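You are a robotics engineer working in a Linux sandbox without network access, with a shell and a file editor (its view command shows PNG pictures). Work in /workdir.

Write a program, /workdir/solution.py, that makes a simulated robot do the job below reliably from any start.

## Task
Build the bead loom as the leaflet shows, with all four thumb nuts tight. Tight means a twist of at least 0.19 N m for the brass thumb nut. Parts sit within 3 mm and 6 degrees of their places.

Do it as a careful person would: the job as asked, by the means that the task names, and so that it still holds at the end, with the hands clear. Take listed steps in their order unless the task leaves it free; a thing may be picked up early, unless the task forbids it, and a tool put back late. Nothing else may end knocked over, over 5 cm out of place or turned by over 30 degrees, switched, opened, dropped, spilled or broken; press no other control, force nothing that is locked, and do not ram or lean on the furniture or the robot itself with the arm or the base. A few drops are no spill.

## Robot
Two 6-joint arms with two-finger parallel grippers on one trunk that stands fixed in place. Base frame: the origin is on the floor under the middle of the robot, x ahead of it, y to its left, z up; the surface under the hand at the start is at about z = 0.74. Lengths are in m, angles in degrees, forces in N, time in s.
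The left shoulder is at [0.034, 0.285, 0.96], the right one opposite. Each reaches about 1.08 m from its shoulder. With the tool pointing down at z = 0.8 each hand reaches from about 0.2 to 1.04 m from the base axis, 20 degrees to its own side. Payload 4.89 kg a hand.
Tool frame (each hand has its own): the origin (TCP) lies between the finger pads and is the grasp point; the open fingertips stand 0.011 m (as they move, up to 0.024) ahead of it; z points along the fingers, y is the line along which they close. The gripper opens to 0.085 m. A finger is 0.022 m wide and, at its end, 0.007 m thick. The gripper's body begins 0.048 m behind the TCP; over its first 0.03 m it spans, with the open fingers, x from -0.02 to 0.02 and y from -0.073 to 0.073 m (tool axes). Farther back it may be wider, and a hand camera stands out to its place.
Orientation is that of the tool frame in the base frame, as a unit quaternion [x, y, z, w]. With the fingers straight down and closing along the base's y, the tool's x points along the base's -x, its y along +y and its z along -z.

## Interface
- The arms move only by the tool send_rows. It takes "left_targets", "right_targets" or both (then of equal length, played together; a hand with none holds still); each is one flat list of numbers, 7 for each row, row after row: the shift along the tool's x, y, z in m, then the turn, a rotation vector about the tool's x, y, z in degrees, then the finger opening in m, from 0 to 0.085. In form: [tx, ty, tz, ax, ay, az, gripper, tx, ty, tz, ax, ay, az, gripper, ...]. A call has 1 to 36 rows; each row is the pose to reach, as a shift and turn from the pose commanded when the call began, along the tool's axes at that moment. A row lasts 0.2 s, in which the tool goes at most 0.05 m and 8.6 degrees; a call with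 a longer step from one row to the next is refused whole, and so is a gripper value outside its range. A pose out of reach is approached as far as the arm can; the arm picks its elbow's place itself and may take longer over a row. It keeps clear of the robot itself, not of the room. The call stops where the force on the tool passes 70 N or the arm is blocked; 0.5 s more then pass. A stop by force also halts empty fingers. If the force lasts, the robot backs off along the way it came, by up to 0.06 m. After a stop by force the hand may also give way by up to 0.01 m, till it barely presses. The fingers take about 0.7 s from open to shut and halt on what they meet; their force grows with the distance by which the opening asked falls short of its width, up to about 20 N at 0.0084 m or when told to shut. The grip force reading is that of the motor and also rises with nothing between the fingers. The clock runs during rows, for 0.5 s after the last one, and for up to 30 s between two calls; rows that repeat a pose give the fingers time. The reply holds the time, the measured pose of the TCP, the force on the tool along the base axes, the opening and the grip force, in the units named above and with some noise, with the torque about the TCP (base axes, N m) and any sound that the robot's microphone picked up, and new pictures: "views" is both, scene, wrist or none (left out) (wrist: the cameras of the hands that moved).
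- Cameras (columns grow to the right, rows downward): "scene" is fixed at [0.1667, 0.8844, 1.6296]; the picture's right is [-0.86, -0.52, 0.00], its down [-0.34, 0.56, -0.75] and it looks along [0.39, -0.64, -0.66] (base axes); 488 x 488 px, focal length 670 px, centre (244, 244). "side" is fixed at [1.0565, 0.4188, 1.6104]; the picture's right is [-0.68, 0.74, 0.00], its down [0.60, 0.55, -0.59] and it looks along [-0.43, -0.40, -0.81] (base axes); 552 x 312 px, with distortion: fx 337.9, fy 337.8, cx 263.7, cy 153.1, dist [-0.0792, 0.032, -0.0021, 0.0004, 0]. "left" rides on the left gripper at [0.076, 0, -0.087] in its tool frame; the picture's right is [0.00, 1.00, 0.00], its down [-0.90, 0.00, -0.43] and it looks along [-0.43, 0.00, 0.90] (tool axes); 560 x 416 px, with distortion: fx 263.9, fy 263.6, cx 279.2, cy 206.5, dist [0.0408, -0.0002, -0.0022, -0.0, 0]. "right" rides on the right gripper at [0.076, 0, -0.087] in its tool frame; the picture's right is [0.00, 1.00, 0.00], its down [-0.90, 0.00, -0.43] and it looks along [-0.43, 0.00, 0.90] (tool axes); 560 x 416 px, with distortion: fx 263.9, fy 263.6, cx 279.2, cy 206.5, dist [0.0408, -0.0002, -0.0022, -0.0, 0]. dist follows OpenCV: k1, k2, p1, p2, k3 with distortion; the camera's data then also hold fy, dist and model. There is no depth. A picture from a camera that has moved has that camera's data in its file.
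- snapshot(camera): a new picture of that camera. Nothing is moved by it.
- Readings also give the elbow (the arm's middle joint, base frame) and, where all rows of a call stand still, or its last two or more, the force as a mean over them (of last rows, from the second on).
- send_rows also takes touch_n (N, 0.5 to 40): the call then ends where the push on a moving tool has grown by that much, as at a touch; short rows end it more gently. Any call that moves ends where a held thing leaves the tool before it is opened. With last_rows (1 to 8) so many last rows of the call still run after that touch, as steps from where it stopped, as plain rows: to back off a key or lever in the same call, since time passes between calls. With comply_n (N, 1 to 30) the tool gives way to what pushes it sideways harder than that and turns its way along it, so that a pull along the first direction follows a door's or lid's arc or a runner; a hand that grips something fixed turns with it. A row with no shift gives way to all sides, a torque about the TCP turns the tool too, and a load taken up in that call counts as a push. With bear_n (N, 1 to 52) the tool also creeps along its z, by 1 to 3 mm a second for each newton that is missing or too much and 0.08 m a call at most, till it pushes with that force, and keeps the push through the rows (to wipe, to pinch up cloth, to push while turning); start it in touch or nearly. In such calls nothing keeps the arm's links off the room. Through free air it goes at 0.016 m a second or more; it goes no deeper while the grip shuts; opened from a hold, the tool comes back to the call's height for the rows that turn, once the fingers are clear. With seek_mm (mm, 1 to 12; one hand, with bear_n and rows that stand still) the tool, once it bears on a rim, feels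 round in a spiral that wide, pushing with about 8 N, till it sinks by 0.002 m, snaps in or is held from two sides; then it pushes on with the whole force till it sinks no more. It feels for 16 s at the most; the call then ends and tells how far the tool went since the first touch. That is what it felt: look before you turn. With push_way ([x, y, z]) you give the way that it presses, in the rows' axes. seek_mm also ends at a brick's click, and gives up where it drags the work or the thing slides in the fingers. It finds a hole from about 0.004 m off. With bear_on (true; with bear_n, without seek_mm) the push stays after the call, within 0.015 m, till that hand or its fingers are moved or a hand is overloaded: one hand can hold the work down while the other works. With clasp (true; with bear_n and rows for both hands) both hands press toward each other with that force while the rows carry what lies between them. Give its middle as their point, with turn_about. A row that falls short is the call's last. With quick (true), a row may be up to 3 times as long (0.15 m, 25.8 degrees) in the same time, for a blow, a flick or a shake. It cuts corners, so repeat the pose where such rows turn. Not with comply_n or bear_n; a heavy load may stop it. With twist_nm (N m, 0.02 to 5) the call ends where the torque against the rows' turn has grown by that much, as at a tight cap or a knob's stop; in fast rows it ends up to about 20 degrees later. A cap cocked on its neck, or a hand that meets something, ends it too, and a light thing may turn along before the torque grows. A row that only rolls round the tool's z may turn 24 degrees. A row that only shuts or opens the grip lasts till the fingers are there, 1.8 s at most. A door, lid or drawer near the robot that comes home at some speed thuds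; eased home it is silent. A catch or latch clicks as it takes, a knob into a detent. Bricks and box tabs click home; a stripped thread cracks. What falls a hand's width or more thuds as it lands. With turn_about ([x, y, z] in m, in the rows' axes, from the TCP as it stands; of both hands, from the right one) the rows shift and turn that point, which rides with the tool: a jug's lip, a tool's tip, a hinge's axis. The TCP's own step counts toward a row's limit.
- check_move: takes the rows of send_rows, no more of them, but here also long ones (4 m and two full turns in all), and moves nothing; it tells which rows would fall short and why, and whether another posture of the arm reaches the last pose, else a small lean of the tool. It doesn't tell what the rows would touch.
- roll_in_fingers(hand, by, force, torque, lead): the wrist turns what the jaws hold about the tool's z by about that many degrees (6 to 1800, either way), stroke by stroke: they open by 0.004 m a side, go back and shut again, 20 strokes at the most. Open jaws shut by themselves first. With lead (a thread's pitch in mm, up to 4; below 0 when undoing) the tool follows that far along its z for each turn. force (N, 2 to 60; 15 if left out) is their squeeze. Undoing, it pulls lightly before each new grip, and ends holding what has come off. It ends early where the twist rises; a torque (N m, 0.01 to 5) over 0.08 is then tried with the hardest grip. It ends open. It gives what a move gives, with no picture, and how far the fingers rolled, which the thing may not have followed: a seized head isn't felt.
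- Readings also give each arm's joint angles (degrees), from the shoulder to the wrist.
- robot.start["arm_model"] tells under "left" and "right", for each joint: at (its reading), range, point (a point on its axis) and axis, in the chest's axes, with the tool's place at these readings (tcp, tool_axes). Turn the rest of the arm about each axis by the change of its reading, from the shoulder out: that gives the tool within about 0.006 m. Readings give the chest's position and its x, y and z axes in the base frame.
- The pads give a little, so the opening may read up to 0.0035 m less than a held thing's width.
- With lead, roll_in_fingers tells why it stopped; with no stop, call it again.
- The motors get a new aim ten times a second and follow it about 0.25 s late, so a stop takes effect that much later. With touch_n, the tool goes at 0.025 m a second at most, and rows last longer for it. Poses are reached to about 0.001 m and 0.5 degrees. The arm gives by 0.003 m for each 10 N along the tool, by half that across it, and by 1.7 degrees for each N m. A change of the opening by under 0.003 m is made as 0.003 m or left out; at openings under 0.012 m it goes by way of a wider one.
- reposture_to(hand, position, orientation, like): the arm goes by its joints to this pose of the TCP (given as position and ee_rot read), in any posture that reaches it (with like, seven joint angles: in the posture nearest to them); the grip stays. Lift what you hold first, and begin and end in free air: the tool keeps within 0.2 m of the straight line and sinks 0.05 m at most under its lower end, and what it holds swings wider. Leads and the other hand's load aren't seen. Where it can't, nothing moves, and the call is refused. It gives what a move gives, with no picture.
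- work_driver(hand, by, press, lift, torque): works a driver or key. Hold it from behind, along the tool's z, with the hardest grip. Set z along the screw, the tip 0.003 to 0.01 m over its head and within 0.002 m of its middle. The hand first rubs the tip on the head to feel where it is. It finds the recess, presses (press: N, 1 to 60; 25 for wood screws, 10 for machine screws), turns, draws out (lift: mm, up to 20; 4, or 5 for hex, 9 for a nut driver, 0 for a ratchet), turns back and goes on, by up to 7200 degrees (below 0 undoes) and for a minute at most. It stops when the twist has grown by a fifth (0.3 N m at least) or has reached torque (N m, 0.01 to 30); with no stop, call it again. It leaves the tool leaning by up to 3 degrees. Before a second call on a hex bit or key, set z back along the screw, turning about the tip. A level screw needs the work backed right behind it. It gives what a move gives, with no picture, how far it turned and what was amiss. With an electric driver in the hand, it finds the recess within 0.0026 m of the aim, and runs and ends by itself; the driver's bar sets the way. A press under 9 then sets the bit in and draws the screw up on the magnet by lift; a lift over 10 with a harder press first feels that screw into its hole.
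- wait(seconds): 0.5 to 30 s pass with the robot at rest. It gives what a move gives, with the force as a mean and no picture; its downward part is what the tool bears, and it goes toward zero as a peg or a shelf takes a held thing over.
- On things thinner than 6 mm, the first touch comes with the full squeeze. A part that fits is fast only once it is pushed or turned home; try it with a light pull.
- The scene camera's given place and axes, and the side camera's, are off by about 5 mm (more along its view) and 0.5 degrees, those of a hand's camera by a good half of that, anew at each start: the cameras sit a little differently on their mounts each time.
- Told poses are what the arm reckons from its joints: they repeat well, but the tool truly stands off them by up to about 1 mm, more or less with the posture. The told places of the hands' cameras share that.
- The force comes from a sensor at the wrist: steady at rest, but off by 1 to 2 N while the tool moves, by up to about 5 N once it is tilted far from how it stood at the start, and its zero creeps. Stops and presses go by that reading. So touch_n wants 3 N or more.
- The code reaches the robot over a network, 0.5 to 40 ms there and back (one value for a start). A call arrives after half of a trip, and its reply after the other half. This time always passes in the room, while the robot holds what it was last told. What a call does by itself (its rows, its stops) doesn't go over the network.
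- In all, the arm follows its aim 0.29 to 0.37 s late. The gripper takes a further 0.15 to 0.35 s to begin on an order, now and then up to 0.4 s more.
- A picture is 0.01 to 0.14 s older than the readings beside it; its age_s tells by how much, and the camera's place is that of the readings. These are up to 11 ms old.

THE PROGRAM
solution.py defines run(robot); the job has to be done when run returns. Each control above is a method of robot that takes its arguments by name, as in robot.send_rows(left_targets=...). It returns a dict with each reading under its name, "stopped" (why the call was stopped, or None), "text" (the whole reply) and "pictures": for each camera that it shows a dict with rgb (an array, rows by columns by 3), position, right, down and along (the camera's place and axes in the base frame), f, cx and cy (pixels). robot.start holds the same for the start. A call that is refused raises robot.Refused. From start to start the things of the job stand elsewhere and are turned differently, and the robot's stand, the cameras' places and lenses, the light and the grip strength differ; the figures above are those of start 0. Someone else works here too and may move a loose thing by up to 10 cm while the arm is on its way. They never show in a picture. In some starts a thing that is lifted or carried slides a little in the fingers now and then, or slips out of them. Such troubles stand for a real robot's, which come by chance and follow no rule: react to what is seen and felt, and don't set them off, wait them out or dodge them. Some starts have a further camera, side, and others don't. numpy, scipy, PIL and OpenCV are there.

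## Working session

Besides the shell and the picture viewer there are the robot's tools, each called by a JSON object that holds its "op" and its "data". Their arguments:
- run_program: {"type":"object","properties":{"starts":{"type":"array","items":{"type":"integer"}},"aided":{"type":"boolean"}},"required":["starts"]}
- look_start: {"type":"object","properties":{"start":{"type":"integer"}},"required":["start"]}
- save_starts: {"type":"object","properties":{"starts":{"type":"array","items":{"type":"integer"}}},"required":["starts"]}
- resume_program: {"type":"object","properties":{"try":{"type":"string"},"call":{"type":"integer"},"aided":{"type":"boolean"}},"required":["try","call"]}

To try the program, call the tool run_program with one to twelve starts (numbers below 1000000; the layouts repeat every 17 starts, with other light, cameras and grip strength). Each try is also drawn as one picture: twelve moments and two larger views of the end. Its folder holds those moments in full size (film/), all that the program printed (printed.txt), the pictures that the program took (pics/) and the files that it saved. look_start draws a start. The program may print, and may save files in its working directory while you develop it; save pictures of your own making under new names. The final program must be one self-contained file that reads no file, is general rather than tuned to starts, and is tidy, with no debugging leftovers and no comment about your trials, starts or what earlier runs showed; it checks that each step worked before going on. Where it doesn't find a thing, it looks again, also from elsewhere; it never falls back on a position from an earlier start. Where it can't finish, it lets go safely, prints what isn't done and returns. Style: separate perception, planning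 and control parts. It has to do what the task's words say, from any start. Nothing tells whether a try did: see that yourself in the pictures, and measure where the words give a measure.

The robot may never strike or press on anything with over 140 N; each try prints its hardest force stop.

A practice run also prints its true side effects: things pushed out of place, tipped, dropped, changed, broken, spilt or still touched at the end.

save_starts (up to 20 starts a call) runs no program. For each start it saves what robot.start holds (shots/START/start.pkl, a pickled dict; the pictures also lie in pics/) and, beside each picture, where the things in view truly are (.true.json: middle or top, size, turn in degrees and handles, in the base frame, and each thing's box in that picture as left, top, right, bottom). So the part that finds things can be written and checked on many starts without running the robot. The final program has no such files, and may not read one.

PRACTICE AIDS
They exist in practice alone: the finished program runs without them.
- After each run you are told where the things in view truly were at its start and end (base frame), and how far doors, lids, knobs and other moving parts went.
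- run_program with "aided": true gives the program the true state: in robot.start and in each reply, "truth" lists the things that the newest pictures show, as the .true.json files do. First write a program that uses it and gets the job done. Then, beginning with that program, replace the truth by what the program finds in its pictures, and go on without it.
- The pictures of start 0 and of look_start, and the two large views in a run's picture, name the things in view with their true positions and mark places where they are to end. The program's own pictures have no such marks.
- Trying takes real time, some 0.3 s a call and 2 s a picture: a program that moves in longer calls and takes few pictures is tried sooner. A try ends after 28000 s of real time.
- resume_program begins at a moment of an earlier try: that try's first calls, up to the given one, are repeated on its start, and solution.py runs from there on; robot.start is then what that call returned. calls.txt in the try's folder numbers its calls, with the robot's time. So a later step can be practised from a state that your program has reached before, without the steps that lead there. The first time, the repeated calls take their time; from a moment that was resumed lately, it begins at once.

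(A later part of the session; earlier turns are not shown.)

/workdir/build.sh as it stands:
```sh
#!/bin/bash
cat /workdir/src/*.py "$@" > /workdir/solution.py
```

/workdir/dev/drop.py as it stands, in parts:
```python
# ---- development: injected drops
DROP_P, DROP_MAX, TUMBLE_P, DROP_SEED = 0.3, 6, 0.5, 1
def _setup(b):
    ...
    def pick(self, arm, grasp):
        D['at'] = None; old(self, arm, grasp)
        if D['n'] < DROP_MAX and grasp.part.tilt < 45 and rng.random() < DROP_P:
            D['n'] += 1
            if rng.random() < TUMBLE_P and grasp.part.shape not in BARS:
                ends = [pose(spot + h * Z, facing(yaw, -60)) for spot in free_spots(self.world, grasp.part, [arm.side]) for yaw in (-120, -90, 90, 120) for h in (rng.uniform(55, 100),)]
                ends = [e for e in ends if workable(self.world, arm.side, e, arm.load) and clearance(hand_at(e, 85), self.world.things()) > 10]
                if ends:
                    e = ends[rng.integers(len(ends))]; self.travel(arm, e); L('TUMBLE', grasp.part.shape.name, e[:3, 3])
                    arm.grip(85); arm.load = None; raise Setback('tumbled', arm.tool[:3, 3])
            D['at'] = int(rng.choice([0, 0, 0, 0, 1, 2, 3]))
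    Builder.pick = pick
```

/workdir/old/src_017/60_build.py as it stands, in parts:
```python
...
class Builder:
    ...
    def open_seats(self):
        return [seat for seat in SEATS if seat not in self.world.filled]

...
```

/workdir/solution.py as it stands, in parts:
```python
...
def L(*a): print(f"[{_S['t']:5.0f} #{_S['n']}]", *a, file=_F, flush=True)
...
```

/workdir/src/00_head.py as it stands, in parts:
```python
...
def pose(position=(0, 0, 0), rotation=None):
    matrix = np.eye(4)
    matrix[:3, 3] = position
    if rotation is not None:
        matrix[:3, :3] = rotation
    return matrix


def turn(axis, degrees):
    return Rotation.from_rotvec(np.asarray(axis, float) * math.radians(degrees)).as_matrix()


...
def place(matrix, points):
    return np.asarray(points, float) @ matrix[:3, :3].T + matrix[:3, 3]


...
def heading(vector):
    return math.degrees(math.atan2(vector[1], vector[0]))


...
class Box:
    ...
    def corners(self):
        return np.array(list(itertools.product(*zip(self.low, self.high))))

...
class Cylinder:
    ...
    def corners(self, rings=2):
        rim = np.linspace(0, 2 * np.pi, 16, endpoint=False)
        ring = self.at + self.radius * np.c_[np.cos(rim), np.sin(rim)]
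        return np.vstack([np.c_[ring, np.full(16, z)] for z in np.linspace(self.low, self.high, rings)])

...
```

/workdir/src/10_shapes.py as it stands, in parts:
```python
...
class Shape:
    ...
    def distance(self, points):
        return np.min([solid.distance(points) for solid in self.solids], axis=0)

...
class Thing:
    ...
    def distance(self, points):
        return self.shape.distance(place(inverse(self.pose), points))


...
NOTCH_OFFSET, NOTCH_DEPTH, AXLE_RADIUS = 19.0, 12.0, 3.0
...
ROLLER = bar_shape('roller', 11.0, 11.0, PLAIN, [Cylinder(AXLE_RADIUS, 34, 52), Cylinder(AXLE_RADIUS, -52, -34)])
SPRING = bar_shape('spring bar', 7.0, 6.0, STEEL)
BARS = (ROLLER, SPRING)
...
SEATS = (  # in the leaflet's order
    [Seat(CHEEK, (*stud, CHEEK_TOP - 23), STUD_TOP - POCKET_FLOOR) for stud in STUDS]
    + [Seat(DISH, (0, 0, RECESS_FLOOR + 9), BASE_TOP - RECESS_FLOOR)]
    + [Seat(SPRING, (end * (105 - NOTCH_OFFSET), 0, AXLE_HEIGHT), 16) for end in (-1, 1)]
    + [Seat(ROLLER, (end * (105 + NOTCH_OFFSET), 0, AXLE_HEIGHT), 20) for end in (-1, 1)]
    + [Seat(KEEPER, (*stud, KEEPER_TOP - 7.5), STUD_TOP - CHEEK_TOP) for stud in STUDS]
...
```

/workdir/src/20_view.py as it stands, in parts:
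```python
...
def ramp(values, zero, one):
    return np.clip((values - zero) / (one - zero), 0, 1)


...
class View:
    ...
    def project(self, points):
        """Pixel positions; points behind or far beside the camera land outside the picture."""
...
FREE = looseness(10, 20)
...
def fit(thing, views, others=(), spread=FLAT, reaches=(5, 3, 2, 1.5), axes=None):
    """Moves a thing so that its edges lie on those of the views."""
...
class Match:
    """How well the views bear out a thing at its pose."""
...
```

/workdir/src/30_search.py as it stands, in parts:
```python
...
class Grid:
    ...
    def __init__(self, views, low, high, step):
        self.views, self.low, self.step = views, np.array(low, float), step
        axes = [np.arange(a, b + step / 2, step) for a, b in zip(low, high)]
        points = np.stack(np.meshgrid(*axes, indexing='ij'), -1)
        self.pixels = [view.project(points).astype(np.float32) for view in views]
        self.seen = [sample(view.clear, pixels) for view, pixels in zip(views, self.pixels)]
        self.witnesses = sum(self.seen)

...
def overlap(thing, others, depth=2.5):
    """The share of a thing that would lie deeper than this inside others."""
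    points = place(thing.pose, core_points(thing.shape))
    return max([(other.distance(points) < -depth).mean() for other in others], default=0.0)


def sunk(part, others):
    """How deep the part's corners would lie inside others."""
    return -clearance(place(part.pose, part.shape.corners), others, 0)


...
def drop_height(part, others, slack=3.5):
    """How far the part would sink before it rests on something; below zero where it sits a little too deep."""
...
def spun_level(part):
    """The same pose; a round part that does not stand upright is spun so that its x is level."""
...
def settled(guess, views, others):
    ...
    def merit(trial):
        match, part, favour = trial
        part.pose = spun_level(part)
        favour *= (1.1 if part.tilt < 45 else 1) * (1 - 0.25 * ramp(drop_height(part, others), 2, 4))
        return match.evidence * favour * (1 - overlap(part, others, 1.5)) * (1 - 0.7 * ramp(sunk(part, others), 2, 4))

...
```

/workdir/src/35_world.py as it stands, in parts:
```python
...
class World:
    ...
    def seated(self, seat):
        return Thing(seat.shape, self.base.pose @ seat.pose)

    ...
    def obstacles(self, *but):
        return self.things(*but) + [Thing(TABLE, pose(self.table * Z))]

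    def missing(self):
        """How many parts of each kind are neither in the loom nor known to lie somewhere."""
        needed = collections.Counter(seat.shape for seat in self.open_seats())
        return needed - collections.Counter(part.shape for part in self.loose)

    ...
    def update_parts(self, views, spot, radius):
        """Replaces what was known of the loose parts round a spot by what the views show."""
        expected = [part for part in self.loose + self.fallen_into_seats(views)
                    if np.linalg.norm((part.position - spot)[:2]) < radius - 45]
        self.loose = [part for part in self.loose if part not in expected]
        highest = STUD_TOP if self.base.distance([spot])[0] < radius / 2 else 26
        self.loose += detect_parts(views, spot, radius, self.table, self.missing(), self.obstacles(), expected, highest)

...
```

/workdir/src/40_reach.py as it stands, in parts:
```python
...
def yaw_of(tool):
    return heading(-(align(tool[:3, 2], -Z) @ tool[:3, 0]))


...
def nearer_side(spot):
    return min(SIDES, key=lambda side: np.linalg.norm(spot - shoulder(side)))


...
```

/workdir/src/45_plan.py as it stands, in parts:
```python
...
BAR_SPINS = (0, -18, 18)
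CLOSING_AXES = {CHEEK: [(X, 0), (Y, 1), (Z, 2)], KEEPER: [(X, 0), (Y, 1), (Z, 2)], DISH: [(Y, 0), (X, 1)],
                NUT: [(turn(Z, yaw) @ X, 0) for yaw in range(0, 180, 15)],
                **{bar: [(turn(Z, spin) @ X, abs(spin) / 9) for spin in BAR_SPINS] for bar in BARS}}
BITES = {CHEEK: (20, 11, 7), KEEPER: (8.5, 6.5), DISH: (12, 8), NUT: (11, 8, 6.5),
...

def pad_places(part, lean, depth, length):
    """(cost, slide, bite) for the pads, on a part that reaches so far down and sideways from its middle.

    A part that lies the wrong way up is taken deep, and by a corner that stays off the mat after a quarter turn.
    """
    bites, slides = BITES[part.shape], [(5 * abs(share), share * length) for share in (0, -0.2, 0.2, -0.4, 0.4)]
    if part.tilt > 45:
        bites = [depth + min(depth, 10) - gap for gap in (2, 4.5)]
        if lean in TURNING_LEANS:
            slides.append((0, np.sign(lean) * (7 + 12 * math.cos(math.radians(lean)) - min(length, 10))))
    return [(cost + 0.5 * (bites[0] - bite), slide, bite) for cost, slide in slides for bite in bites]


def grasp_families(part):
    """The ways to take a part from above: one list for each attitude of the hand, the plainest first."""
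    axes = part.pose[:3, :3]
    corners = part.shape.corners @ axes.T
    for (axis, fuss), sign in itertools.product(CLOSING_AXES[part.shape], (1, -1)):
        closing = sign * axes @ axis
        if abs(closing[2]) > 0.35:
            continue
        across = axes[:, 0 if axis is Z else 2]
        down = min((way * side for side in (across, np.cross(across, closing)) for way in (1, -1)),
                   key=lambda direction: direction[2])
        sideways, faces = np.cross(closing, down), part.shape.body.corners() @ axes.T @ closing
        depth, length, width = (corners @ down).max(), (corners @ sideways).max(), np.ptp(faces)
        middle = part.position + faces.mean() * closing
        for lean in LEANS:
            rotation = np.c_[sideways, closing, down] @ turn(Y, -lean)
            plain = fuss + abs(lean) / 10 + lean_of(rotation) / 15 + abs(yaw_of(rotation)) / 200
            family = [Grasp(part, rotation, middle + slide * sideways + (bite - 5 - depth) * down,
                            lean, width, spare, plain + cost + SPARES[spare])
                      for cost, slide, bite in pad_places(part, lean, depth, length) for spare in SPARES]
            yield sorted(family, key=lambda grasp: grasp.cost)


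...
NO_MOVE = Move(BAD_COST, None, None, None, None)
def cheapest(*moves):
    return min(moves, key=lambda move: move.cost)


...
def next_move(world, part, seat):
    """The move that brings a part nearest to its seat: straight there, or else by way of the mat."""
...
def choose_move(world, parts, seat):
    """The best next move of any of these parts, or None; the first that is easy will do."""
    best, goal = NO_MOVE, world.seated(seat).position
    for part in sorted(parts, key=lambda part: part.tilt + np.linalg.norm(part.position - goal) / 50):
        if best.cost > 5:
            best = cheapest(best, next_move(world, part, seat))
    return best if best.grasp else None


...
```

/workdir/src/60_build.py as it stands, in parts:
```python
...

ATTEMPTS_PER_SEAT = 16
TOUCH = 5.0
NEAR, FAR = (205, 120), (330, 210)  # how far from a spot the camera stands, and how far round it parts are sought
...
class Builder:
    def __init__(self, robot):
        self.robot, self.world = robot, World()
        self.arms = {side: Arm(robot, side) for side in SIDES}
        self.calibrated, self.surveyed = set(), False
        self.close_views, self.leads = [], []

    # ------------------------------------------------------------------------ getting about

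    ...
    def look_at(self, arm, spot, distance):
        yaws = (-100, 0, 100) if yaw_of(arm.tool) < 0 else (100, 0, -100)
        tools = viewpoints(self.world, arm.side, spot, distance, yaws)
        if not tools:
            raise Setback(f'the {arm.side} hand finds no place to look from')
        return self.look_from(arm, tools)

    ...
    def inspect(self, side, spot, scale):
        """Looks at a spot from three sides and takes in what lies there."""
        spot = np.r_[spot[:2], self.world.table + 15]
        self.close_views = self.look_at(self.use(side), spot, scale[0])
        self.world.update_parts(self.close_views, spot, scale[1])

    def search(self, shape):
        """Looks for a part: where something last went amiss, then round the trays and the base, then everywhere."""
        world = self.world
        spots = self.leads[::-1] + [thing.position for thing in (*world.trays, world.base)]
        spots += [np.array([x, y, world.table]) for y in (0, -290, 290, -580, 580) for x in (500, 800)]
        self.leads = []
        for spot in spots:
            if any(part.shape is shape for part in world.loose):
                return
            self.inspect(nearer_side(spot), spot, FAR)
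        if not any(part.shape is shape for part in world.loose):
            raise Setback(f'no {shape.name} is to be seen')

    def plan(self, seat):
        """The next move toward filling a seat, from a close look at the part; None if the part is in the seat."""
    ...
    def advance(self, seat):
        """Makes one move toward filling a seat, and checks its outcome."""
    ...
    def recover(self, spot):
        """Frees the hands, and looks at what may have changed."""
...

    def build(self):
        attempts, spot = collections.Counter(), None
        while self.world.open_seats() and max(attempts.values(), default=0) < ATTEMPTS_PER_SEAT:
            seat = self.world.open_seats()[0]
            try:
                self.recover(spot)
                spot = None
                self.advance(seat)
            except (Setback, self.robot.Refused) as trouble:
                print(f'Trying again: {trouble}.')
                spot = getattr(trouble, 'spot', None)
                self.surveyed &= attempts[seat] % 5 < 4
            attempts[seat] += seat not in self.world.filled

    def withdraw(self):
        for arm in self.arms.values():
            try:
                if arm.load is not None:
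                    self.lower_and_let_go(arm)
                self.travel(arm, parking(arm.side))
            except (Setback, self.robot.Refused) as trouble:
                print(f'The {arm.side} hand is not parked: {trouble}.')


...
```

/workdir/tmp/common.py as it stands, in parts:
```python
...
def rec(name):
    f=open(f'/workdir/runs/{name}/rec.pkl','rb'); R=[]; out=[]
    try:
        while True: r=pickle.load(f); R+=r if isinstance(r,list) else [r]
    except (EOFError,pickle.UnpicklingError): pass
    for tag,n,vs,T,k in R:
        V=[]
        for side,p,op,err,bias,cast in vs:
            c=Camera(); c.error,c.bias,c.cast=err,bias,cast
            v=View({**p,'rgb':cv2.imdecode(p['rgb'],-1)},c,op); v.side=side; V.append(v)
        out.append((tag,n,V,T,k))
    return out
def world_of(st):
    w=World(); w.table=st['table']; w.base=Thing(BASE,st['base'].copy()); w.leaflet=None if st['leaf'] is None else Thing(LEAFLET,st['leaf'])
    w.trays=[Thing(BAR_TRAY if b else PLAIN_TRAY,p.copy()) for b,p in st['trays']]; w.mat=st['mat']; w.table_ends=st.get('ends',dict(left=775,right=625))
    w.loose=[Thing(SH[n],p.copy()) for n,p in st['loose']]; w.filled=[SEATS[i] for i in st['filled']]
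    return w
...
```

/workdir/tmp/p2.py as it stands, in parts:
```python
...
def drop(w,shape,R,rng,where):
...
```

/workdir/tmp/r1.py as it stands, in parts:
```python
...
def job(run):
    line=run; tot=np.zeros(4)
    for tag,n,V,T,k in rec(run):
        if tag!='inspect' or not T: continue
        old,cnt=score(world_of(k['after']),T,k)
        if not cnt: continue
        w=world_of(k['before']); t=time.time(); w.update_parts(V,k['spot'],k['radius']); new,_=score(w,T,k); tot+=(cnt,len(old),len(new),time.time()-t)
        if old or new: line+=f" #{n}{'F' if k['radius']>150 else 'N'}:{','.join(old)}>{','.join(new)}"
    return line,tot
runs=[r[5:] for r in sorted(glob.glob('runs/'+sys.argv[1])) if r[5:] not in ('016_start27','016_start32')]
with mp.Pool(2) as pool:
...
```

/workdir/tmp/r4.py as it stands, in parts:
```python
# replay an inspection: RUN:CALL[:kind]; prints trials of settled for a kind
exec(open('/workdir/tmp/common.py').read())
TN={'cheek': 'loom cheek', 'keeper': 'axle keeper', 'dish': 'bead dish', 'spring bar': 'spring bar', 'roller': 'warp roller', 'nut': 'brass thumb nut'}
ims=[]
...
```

```bash
cd /workdir && grep -v '   \.' runs/017_start7/log.txt | awk -F'#' '{split($2,a,"]"); if (a[1]>=425) print}' | grep -E 'PLAN|SETBACK|twist|SEATED|DROP|DOUBT|END|inserted' | head -40 | cut -c1-150
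```

```text
[ 1412 #427]  inserted 4.5 in 4 calls
[ 1566 #536]  twist 0.254 in 109 calls, grip 36.7
[ 1580 #541]  SEATED 13 False 0.70 [0.1 3.  1.1] truth-est [0.7 0.1 3.2] yaw 66.0 tilt 0
[ 1580 #541] SETBACK the nut is not home [ 816.3 -155.4  820.8]
[ 1589 #544] PLAN 13 in seat already
[ 1806 #700]  twist 0.283 in 156 calls, grip 36.6
[ 1819 #705]  SEATED 13 True 0.72 [ 0.1 -0.1  1.9] truth-est [0.5 0.6 1.2] yaw -158.0 tilt 0
[ 1830 #708] PLAN 14 nut right mat cost 49.2 lean 30 w 24 open 38 yaw -11 tilt 26->0 endlean 30 at [ 659.2 -376.4  741.7] truth-est [ -34.2 -108.6    
[ 1848 #711] SETBACK the nut has moved [ 659.2 -376.4  741.7]
[ 1875 #719] PLAN 14 nut right mat cost 36.1 lean -30 w 24 open 38 yaw -36 tilt 32->0 endlean 30 at [ 661.3 -377.2  743. ] truth-est [ -36.3 -107.8   
[ 1926 #735] PLAN 14 nut right seat cost 0.8 lean 0 w 24 open 38 yaw 5 tilt 0->0 endlean 0 at [ 649.9 -195.7  745.8] truth-est [167.1  40.7  76.2] yaw
[ 1953 #745]  inserted 5.9 in 4 calls
[ 2082 #814]  twist 0.310 in 69 calls, grip 36.3
[ 2095 #819]  SEATED 14 True 0.76 [ 0.2 -0.3  0.8] truth-est [79.2 15.7  1.2] yaw -158.0 tilt 0
[ 2095 #819]  DOUBT [9]
[ 2104 #822]  SEATED 9 False 0.28 [ 0.1 -4.   1.8] truth-est [0.7 0.  5.7] yaw 127.0 tilt 180
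[ 2104 #822] SETBACK a keeper has left its place [ 816.3 -156.   806.3]
[ 2412 #901] SETBACK no keeper is to be seen None
[ 2594 #946] SETBACK no keeper is to be seen None
[ 2779 #991] SETBACK no keeper is to be seen None
[ 3024 #1055] SETBACK no keeper is to be seen None
[ 3207 #1100] SETBACK no keeper is to be seen None
[ 3392 #1145] SETBACK there is no keeper to take where one was seen [684.2 713.  747.3]
[ 3602 #1196] SETBACK there is no keeper to take where one was seen [683.1 712.9 748.1]
[ 3808 #1247] SETBACK there is no keeper to take where one was seen [681.9 711.7 749.6]
[ 4079 #1317] SETBACK no keeper is to be seen None
[ 4264 #1362] SETBACK no keeper is to be seen None
[ 4451 #1407] SETBACK there is no keeper to take where one was seen [683.8 711.9 749.2]
[ 4657 #1458] SETBACK there is no keeper to take where one was seen [679.2 703.6 751.2]
[ 4865 #1509] SETBACK no keeper is to be seen None
[ 5112 #1573] SETBACK no keeper is to be seen None
[ 5120 #1575] END 14 real 5941s cpu 660s
```

```bash
cd /workdir && export OMP_NUM_THREADS=1; timeout 570 python tmp/r1.py '017_start[13679]' ch,ke,nu,di,sp,ro
```

```text
017_start1
017_start3
017_start6 #23F:sp8,roMISS>sp8,roMISS #169N:>sp7
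```

```bash
cd /workdir && export OMP_NUM_THREADS=1; cat > tmp/r5.py <<'EOF'
# trials of settled for parts of a kind in an inspection: RUN:CALL:kind
exec(open('/workdir/tmp/common.py').read())
run,call,kind=sys.argv[1].split(':'); kind=kind.replace('_',' ')
TN={'cheek': 'loom cheek', 'keeper': 'axle keeper', 'dish': 'bead dish', 'spring bar': 'spring bar', 'roller': 'warp roller', 'nut': 'brass thumb nut'}
_s=settled
def settled(guess,views,others):
    m,p=_s(guess,views,others)
    if guess.shape.name==kind: print('guess',guess.position,f'{guess.tilt:.0f} ->',p.position,f'tilt {p.tilt:.0f} share {m.share:.2f} ev {m.evidence:.0f} sunk {sunk(p,others):.1f} drop {drop_height(p,others):.1f} ov {overlap(p,others):.2f}')
    return m,p
for tag,n,V,T,k in rec(run):
    if tag=='inspect' and n==int(call):
        w=world_of(k['before']); w.update_parts(V,k['spot'],k['radius']); print('table',w.table,'spot',k['spot'])
        for W in (world_of(k['after']),w): print([(p.position,round(p.tilt),round(sunk(p,W.obstacles(p)),1)) for p in W.loose if p.shape.name==kind])
        print('true',[(x['centre'],x['yaw'],x['tilt']) for x in T if x['name']==TN[kind]])
EOF
python tmp/r5.py 017_start6:169:spring_bar; python tmp/r4.py 017_start6:169:spring_bar 017_start6:23:roller
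```

```text
guess [ 666.06 -460.4   756.27] 11 -> [ 666.07 -461.81  758.48] tilt 10 share 0.53 ev 40 sunk 0.0 drop 0.7 ov 0.00
guess [ 666.06 -460.4   757.06] 0 -> [ 665.53 -465.    759.09] tilt 0 share 0.48 ev 30 sunk 0.0 drop 0.0 ov 0.00
table 739.0598619459638 spot [ 666.06 -460.4   754.06]
[(array([ 665.06, -466.81,  756.81]), 14, np.float64(3.7))]
[(array([ 666.07, -461.81,  758.48]), 10, 0)]
true [([0.641, -0.145, 0.796], -97.0, 0), ([0.664, -0.468, 0.759], 175.0, 17)]
017_start6:169:spring_bar 5s
   [ 666.07 -461.81  758.48] tilt 10 share 0.52 ev 39
   true [([0.664, -0.468, 0.759], 175.0, 17)]
017_start6:23:roller 15s
   [ 742.85 -270.97  763.06] tilt 0 share 0.81 ev 112
   true [([0.743, -0.272, 0.763], 81.0, 11), ([0.704, -0.495, 0.758], 16.0, 166)]
```

View /workdir/tmp/m.png

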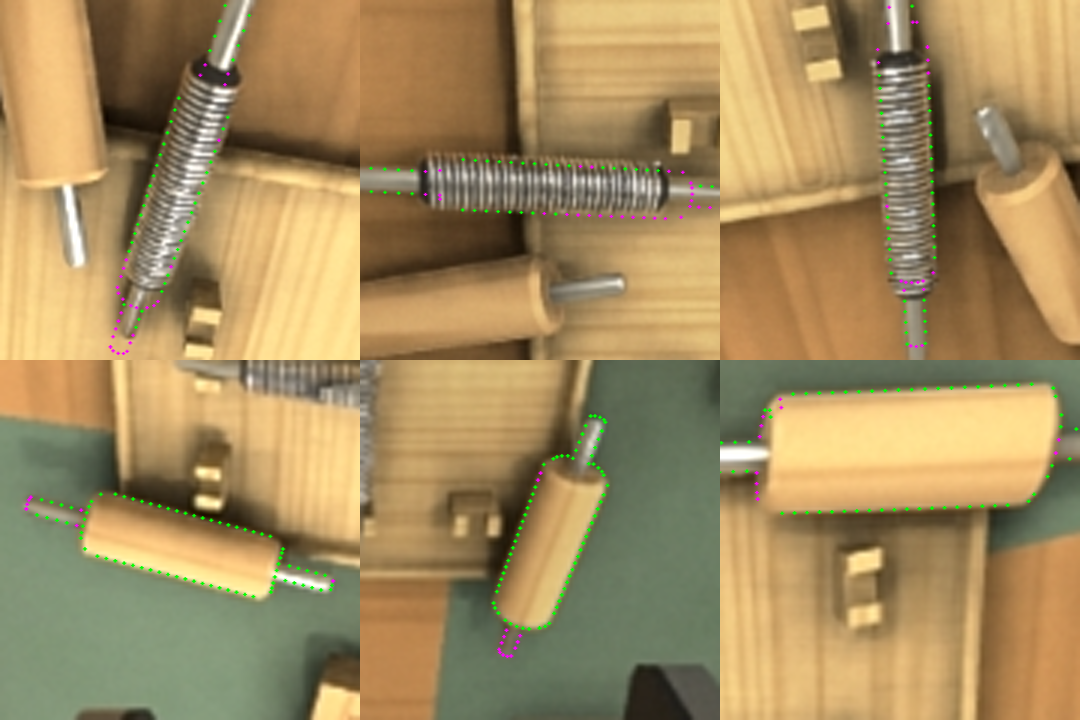

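```bash
cd /workdir && export OMP_NUM_THREADS=1; cat > tmp/r6.py <<'EOF'
exec(open('/workdir/tmp/common.py').read())
for tag,n,V,T,k in rec('017_start6'):
    if tag=='inspect' and n==169:
        w=world_of(k['after']); p=[q for q in w.loose if q.shape is SPRING][0]; O=w.obstacles(p)
        m=Match(p,V,O); print('old',p.position,p.tilt,m.share,m.evidence)
        for it in range(3):
            m,p=settled(p,V,O); print(p.position,p.tilt,m.share,m.evidence,sunk(p,O))
        for pitch in (-17,17):
            q=Thing(SPRING,pose((664,-468,758),turn(Z,heading(p.pose[:3,2])+90)@turn(X,90+pitch))); m=fit(q,V,O,FREE); print('from truth',q.position,q.tilt,m.share,m.evidence,sunk(q,O))
EOF
python tmp/r6.py
```

```text
old [ 665.06 -466.81  756.81] 13.893594696303488 0.688774347418465 78.5956486010839
[ 664.84 -470.15  760.3 ] 10.45600412038326 0.6494440944186074 69.1715858106983 0
[ 664.95 -467.95  757.28] 12.869903250984182 0.6870784363202297 74.831412863091 2.315776420891325
[ 664.7  -470.33  758.97] 14.14246983569528 0.6346078889393536 65.74442234499068 1.735062208316549
from truth [ 665.59 -465.52  761.9 ] 11.247783513570637 0.44335078928997185 20.910576800953706 0
from truth [ 665.02 -466.8   756.95] 25.7316183148398 0.6864608103617864 78.05890800393445 3.1825610037249135
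```

```bash
cd /workdir && export OMP_NUM_THREADS=1; cat > tmp/r6.py <<'EOF'
exec(open('/workdir/tmp/common.py').read())
for tag,n,V,T,k in rec('017_start6'):
    if tag=='inspect' and n==169:
        w=world_of(k['after']); p=[q for q in w.loose if q.shape is SPRING][0]; O=w.obstacles(p); C=place(p.pose,p.shape.corners)
        for o in O:
            d=o.distance(C)
            if d.min()<1: print(o.shape.name,d.min(),C[d.argmin()],p.shape.corners[d.argmin()],o.position,o.tilt)
EOF
python tmp/r6.py
```

```text
tray -3.678442964190367 [ 671.43 -417.46  741.41] [-0. -3. 52.] [ 642.63 -368.76  739.09] 0.0026418686990096773
```

```bash
cd /workdir && python - <<'EOF'
def sub(f,a,b,n=1):
    s=open(f).read(); assert s.count(a)>=1,(f,a); open(f,'w').write(s.replace(a,b) if n==0 else s.replace(a,b,n))
sub('src/30_search.py',"""        return match.evidence * favour * (1 - overlap(part, others, 1.5)) * (1 - 0.7 * ramp(sunk(part, others), 2, 4))""",
"""        favour *= 1 if part.shape in BARS else 1 - 0.7 * ramp(sunk(part, others), 2, 4)
        return match.evidence * favour * (1 - overlap(part, others, 1.5))""")
sub('src/30_search.py',"""        points = np.stack(np.meshgrid(*axes, indexing='ij'), -1)
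        self.pixels = [view.project(points).astype(np.float32) for view in views]
""","""        points = np.stack(np.meshgrid(*axes, indexing='ij'), -1)
        self.pixels = [np.array([view.project(slab).astype(np.float32) for slab in points]) for view in views]
""")
sub('tmp/r1.py',"if tag!='inspect' or not T: continue","if tag!='inspect' or not T or n>800: continue")
sub('tmp/r1.py',"('016_start27','016_start32')","('016_start27','016_start32','017_start14','017_start4','017_start8')")
EOF
export OMP_NUM_THREADS=1; (python tmp/r1.py '01[67]_*' ch,ke,nu,di,sp,ro > tmp/r1.out 2>&1 &) ; grep -v '   \.' runs/017_start11/log.txt | grep -E 'PLAN [78]|SETBACK|DROP|stop|hover' | sed -n '/PLAN [78]/,$p' | head -36 | cut -c1-165
```

```text
[  627 #206] PLAN 7 roller right seat cost 0.6 lean 0 w 22 open 30 yaw 0 tilt 0->0 endlean 0 at [ 710.4 -248.2  761.2] truth-est [-0.4  0.2  0.8] yaw -90.0 tilt 0
[  639 #209]  hover True [ 0.1 -0.1  0.1] 0.80
[  646 #212] DROP roller row 2 of 8
[  649 #213] SETBACK the roller slipped [ 653.  -138.8  871.1]
[  688 #222] PLAN 7 roller right seat cost 5.7 lean 0 w 22 open 30 yaw 0 tilt 8->0 endlean 0 at [ 758.1 -357.3  760.5] truth-est [-0.1  0.3 -0.5] yaw 89.0 tilt 13
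[  700 #225]  hover True [ 0.  -0.1 -0. ] 0.74
[  745 #242] PLAN 8 roller right seat cost 45.7 lean 0 w 22 open 26 yaw 1 tilt 0->0 endlean 0 at [ 675.9 -201.2  750.2] truth-est [0.1 0.2 0.8] yaw -90.0 tilt 27
[  763 #245]  hover True [ 0.1 -0.   0.1] 0.84
[  766 #246]  stop [-183.3  -30.4   37.4] yaw 0.6 F [ 0.5 -1.5  0.4] Tz -0.01 w 25.7  the force on the tool changed by as much as was a
[  769 #248] SETBACK the fingers did not close on the roller [ 676.  -201.2  750.3]
[  813 #256] PLAN 8 roller right seat cost 50.1 lean 0 w 22 open 36 yaw 0 tilt 0->0 endlean 0 at [ 675.8 -201.3  750.2] truth-est [0.2 0.3 0.8] yaw -90.0 tilt 27
[  829 #259]  hover True [ 0.2 -0.   0.1] 0.84
[  832 #260]  stop [-184.1  -20.2   35.1] yaw 0.5 F [ 0.6 -0.7  0.4] Tz 0.0 w 35.6  the force on the tool changed by as much as was a
[  835 #262] SETBACK the fingers did not close on the roller [ 676.  -201.3  750.3]
[  880 #270] PLAN 8 roller right seat cost 46.4 lean 0 w 22 open 26 yaw 0 tilt 0->0 endlean 0 at [ 676.  -201.3  750.2] truth-est [0.  0.3 0.8] yaw -90.0 tilt 27
[  896 #273]  hover True [0.1 0.  0. ] 0.88
[  898 #274]  stop [-180.8  -40.7   42.4] yaw 0.3 F [ 0.9 -1.1 -0.1] Tz 0.01 w 25.7  the force on the tool changed by as much as was a
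[  901 #276] SETBACK the fingers did not close on the roller [ 676.  -201.2  750.2]
[  945 #284] PLAN 8 roller right seat cost 46.4 lean 0 w 22 open 26 yaw 1 tilt 0->0 endlean 0 at [ 675.8 -201.1  750.2] truth-est [0.2 0.1 0.8] yaw -90.0 tilt 27
[  961 #287]  hover True [ 0.2 -0.   0.1] 0.79
[  964 #288]  stop [-179.9  -51.4   40.5] yaw 0.3 F [ 0.6 -1.5 -0.9] Tz -0.02 w 26.1  the force on the tool changed by as much as was a
[  967 #290] SETBACK the fingers did not close on the roller [ 675.9 -201.2  750.3]
[ 1010 #298] PLAN 8 roller right seat cost 51.7 lean 0 w 22 open 36 yaw 0 tilt 0->0 endlean 0 at [ 675.8 -201.3  750.2] truth-est [0.2 0.3 0.8] yaw -90.0 tilt 27
[ 1026 #301]  hover True [ 0.2 -0.   0.1] 0.83
[ 1029 #302]  stop [-185.4   -9.3   34.6] yaw 0.6 F [ 1.4 -0.8 -0.5] Tz 0.01 w 36.0  the force on the tool changed by as much as was a
[ 1032 #304] SETBACK the fingers did not close on the roller [ 676.  -201.3  750.3]
[ 1152 #333] PLAN 8 roller right seat cost 45.7 lean 0 w 22 open 26 yaw 0 tilt 0->0 endlean 0 at [ 676.  -201.2  750.2] truth-est [0.  0.2 0.8] yaw -90.0 tilt 27
[ 1170 #336]  hover True [0.1 0.1 0.1] 0.87
[ 1173 #337]  stop [-183.3  -30.4   37.2] yaw 0.5 F [ 0.9 -0.6 -1.3] Tz 0.03 w 26.1  the force on the tool changed by as much as was a
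[ 1176 #339] SETBACK the fingers did not close on the roller [ 676.1 -201.1  750.3]
[ 1222 #347] PLAN 8 roller right seat cost 45.6 lean 0 w 22 open 26 yaw 0 tilt 0->0 endlean 0 at [ 675.8 -201.2  750.2] truth-est [0.2 0.2 0.8] yaw -90.0 tilt 27
[ 1239 #350]  hover True [0.1 0.  0. ] 0.86
[ 1242 #351]  stop [-181.1  -40.9   42.6] yaw 0.3 F [ 1.1 -1.  -0.4] Tz 0.0 w 26.1  the force on the tool changed by as much as was a
[ 1244 #353] SETBACK the fingers did not close on the roller [ 675.9 -201.2  750.2]
[ 1289 #361] PLAN 8 roller right seat cost 43.9 lean 0 w 22 open 30 yaw 0 tilt 0->0 endlean 0 at [ 675.8 -201.1  750.2] truth-est [0.2 0.1 0.8] yaw -90.0 tilt 27
[ 1306 #364]  hover True [ 0.1 -0.   0.1] 0.86
```

```bash
cd /workdir && python - <<'EOF'
def sub(f,a,b,n=1):
    s=open(f).read(); assert s.count(a)>=1,(f,a); open(f,'w').write(s.replace(a,b) if n==0 else s.replace(a,b,n))
f='src/45_plan.py'
sub(f,"for spin in BAR_SPINS] for bar in BARS}}","for spin in BAR_SPINS] + [(Z, 4)] for bar in BARS}}")
sub(f,'''def pad_places(part, lean, depth, length):
    """(cost, slide, bite) for the pads, on a part that reaches so far down and sideways from its middle.

    A part that lies the wrong way up is taken deep, and by a corner that stays off the mat after a quarter turn.
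    """
''','''def pad_places(part, axis, lean, depth, length):
    """(cost, slide, bite) for the pads, on a part that reaches so far down and sideways from its middle.

    A part that lies the wrong way up is taken deep, and by a corner that stays off the mat after a quarter turn.
    A bar's end faces are free only above its axle.
    """
    if part.shape in BARS and axis is Z:
        return [(0, 0, depth - AXLE_RADIUS - 1)]
''')
sub(f,"pad_places(part, lean, depth, length) for spare","pad_places(part, axis, lean, depth, length) for spare")
sub(f,'''    """The best next move of any of these parts, or None; the first that is easy will do."""
    best, goal = NO_MOVE, world.seated(seat).position
    for part in sorted(parts, key=lambda part: part.tilt + np.linalg.norm(part.position - goal) / 50):
        if best.cost > 5:
            best = cheapest(best, next_move(world, part, seat))
    return best if best.grasp else None
''','''    """The best next move of any of these parts, or None.

    A part that has fallen on the loom goes before it is built in. Of the others, the first that is easy will do.
    """
    best, goal = NO_MOVE, world.seated(seat).position
    for part in sorted(parts, key=lambda part: part.tilt + np.linalg.norm(part.position - goal) / 50):
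        urgency = 30 * (world.base.distance([part.position * (1, 1, 0) + world.table * Z])[0] < 10)
        if best.cost > 5 or urgency:
            move = next_move(world, part, seat)
            best = cheapest(best, move._replace(cost=move.cost - urgency) if move.grasp else move)
    return best if best.grasp else None
''')
f='src/60_build.py'
sub(f,'''        """Looks for a part: where something last went amiss, then round the trays and the base, then everywhere."""
        world = self.world
        spots = self.leads[::-1] + [thing.position for thing in (*world.trays, world.base)]
        spots += [np.array([x, y, world.table]) for y in (0, -290, 290, -580, 580) for x in (500, 800)]
        self.leads = []
        for spot in spots:
            if any(part.shape is shape for part in world.loose):
                return
            self.inspect(nearer_side(spot), spot, FAR)
''','''        """Looks for a part: where something last went amiss, round the trays, all over the loom, then everywhere."""
        world = self.world
        looks = [(spot, FAR) for spot in self.leads[::-1] + [thing.position for thing in (*world.trays, world.base)]]
        looks += [(place(world.base.pose, along * X), NEAR) for along in (-105, 0, 105)]
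        looks += [(np.array([x, y, world.table]), FAR) for y in (0, -290, 290, -580, 580) for x in (500, 800)]
        self.leads = []
        for spot, scale in looks:
            if any(part.shape is shape for part in world.loose):
                return
            self.inspect(nearer_side(spot), spot, scale)
''')
sub(f,'''            self.inspect(nearer_side(spot), spot, FAR)

    def after_slip''','''            self.inspect(nearer_side(spot), spot, FAR)
            if self.world.missing():
                self.inspect(nearer_side(spot), spot, NEAR)

    def after_slip''')
EOF
awk 'length>120{print FILENAME": "FNR}' src/*.py; cat > tmp/p3.py <<'EOF'
# bars lying beside the loom
exec(open('/workdir/tmp/common.py').read())
R=[r for r in rec('017_start11') if r[0]=='inspect' and r[1]==242][0]
for shape,filled in ((ROLLER,8),(SPRING,6)):
  for x,y,yaw in ((-183,-30,0),(-165,0,0),(-170,40,0),(165,0,0),(-105,75,90),(-105,-90,90),(-50,-72,90),(0,75,90)):
    w=world_of(R[4]['after']); w.filled=SEATS[:filled]; r=shape.solids[0].radius
    p=Thing(shape,w.base.pose@pose((x,y,r),turn(Z,yaw)@turn(X,90))); p.pose=spun_level(p); w.loose=[q for q in w.loose if q.shape is not shape]+[p]
    t=time.time(); m=choose_move(w,[p],SEATS[filled])
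    print(shape.name,x,y,yaw,None if m is None else f'cost {m.cost:.1f} w {m.grasp.width:.0f} open {m.grasp.opening:.0f} lean {m.grasp.lean} seat {m.seat is not None}',f'{time.time()-t:.1f}s')
EOF
OMP_NUM_THREADS=1 python tmp/p3.py; cat tmp/r1.out
```

```text
roller -183 -30 0 cost 15.3 w 64 open 78 lean 0 seat False 3.2s
roller -165 0 0 cost 14.4 w 64 open 78 lean 0 seat False 2.7s
roller -170 40 0 cost 14.4 w 64 open 78 lean 0 seat False 2.9s
roller 165 0 0 cost 14.4 w 64 open 78 lean 0 seat False 2.5s
roller -105 75 90 cost 14.0 w 64 open 78 lean 0 seat False 4.3s
roller -105 -90 90 cost 7.8 w 22 open 30 lean 0 seat True 0.7s
roller -50 -72 90 cost 17.0 w 64 open 78 lean 0 seat False 4.1s
roller 0 75 90 cost 14.0 w 64 open 78 lean 0 seat False 4.1s
spring bar -183 -30 0 cost 22.1 w 64 open 78 lean 0 seat False 1.0s
spring bar -165 0 0 cost 39.3 w 64 open 78 lean 30 seat False 4.8s
spring bar -170 40 0 cost 27.2 w 14 open 18 lean 0 seat True 4.3s
spring bar 165 0 0 cost 14.4 w 64 open 78 lean 0 seat False 2.5s
spring bar -105 75 90 cost 14.0 w 64 open 78 lean 0 seat False 4.6s
spring bar -105 -90 90 cost 14.0 w 64 open 78 lean 0 seat False 3.9s
spring bar -50 -72 90 cost 28.6 w 64 open 78 lean 0 seat False 7.7s
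spring bar 0 75 90 cost 14.0 w 64 open 78 lean 0 seat False 3.9s
016_start18
016_start19
```

```bash
cd /workdir && python - <<'EOF'
def sub(f,a,b,n=1):
    s=open(f).read(); assert s.count(a)>=1,(f,a); open(f,'w').write(s.replace(a,b) if n==0 else s.replace(a,b,n))
f='src/60_build.py'
s=open(f).read(); i=s.index("    def build(self):"); j=s.index("    def withdraw")
s=s[:i]+'''    def build(self):
        attempts, spot = collections.Counter(), None
        while seats := self.world.open_seats():
            attempts[seats[0]] += 1
            if attempts[seats[0]] > ATTEMPTS_PER_SEAT:
                return
            try:
                self.recover(spot)
                spot = None
                self.advance(seats[0])
            except (Setback, self.robot.Refused) as trouble:
                print(f'Trying again: {trouble}.')
                spot = getattr(trouble, 'spot', None)
                self.surveyed &= attempts[seats[0]] % 5 > 0
                self.view_yaws.rotate()

'''+s[j:]
open(f,'w').write(s)
sub(f,"""        self.close_views, self.leads = [], []
""","""        self.close_views, self.leads = [], []
        self.view_yaws = collections.deque(VIEW_YAWS)
""")
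sub(f,"""        yaws = (-100, 0, 100) if yaw_of(arm.tool) < 0 else (100, 0, -100)
""","""        yaws = sorted(self.view_yaws[0], reverse=yaw_of(arm.tool) > 0)
""")
sub(f,"""PECKS =""","""VIEW_YAWS = ((-100, 0, 100), (-70, 25, 120), (-120, -25, 70))  # after each setback it looks from other sides
PECKS =""")
sub(f,"ATTEMPTS_PER_SEAT = 16","ATTEMPTS_PER_SEAT = 18")
f='dev/drop.py'
sub(f,"DROP_P, DROP_MAX, TUMBLE_P, DROP_SEED = 0.3, 6, 0.5, 1","DROP_P, DROP_MAX, TUMBLE_P, DROP_SEED, FORCE_END = 0.35, 7, 0.1, 2, 0.4")
sub(f,"[0, 0, 0, 0, 1, 2, 3]","[0, 0, 0, 1, 1, 1, 2, 2]")
s=open(f).read()+'''    plan = Builder.plan; seen = set(); full = dict(CLOSING_AXES)
    def forced(self, seat):
        if seat.shape in BARS and seat not in seen and rng.random() < FORCE_END: CLOSING_AXES[seat.shape] = full[seat.shape][-1:]; L('FORCE END')
        seen.add(seat)
        try: return plan(self, seat)
        finally: CLOSING_AXES.update(full)
    Builder.plan = forced
'''
open(f,'w').write(s)
EOF
awk 'length>120{print FILENAME": "FNR}' src/*.py; python --version; sleep 500; cat tmp/r1.out
```

```text
Python 3.13.15
016_start18
016_start19
016_start20 #134N:diMISS> #140N:diMISS> #143F:di3>
016_start21
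016_start23 #23F:sp19,roMISS>sp12,roMISS #154N:roMISS> #166F:sp3> #169N:sp3>
016_start24
016_start25
016_start26 #299N:nu9>
016_start28 #23F:sp4,sp13>
016_start31 #23F:>sp4
017_start1
017_start10
```

```bash
cd /workdir && while pgrep -f tmp/r1.py >/dev/null; do sleep 5; done; tail -n +13 tmp/r1.out
./build.sh dev/log.py dev/drop.py; python -c "import solution"; cp -r src old/src_018
```

```text
Still running in the background as job /tmp/bash_jobs.1000/1470d7805f19 (pid 7051).
```

```bash
cd /workdir && cat tmp/r1.out | tail -n +13; ps aux | grep -E 'python|pgrep|sleep' | head
```

```text
agent     7703  0.0  0.0   7696  3476 ?        S    06:35   0:00 sleep 5
agent     7714  0.0  0.0   3748  2300 ?        R    06:35   0:00 grep -E python|pgrep|sleep
```

```bash
cd /workdir && pkill -f 'tmp/r1.py'; sleep 12; python - <<'EOF'
s=open('tmp/common.py').read()
s=s.replace("R=[]; out=[]","R=[]").replace("        out.append((tag,n,V,T,k))\n    return out\n","        yield tag,n,V,T,k\n")
open('tmp/common.py','w').write(s)
EOF
grep -c . solution.py; grep -n "FORCE_END" solution.py | head -2; ls old
```

```text
1779
2135:DROP_P, DROP_MAX, TUMBLE_P, DROP_SEED, FORCE_END = 0.35, 7, 0.1, 2, 0.4
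2167:        if seat.shape in BARS and seat not in seen and rng.random() < FORCE_END: CLOSING_AXES[seat.shape] = full[seat.shape][-1:]; L('FORCE END')
src_014
src_015
src_016
src_016b
src_017
src_018
```

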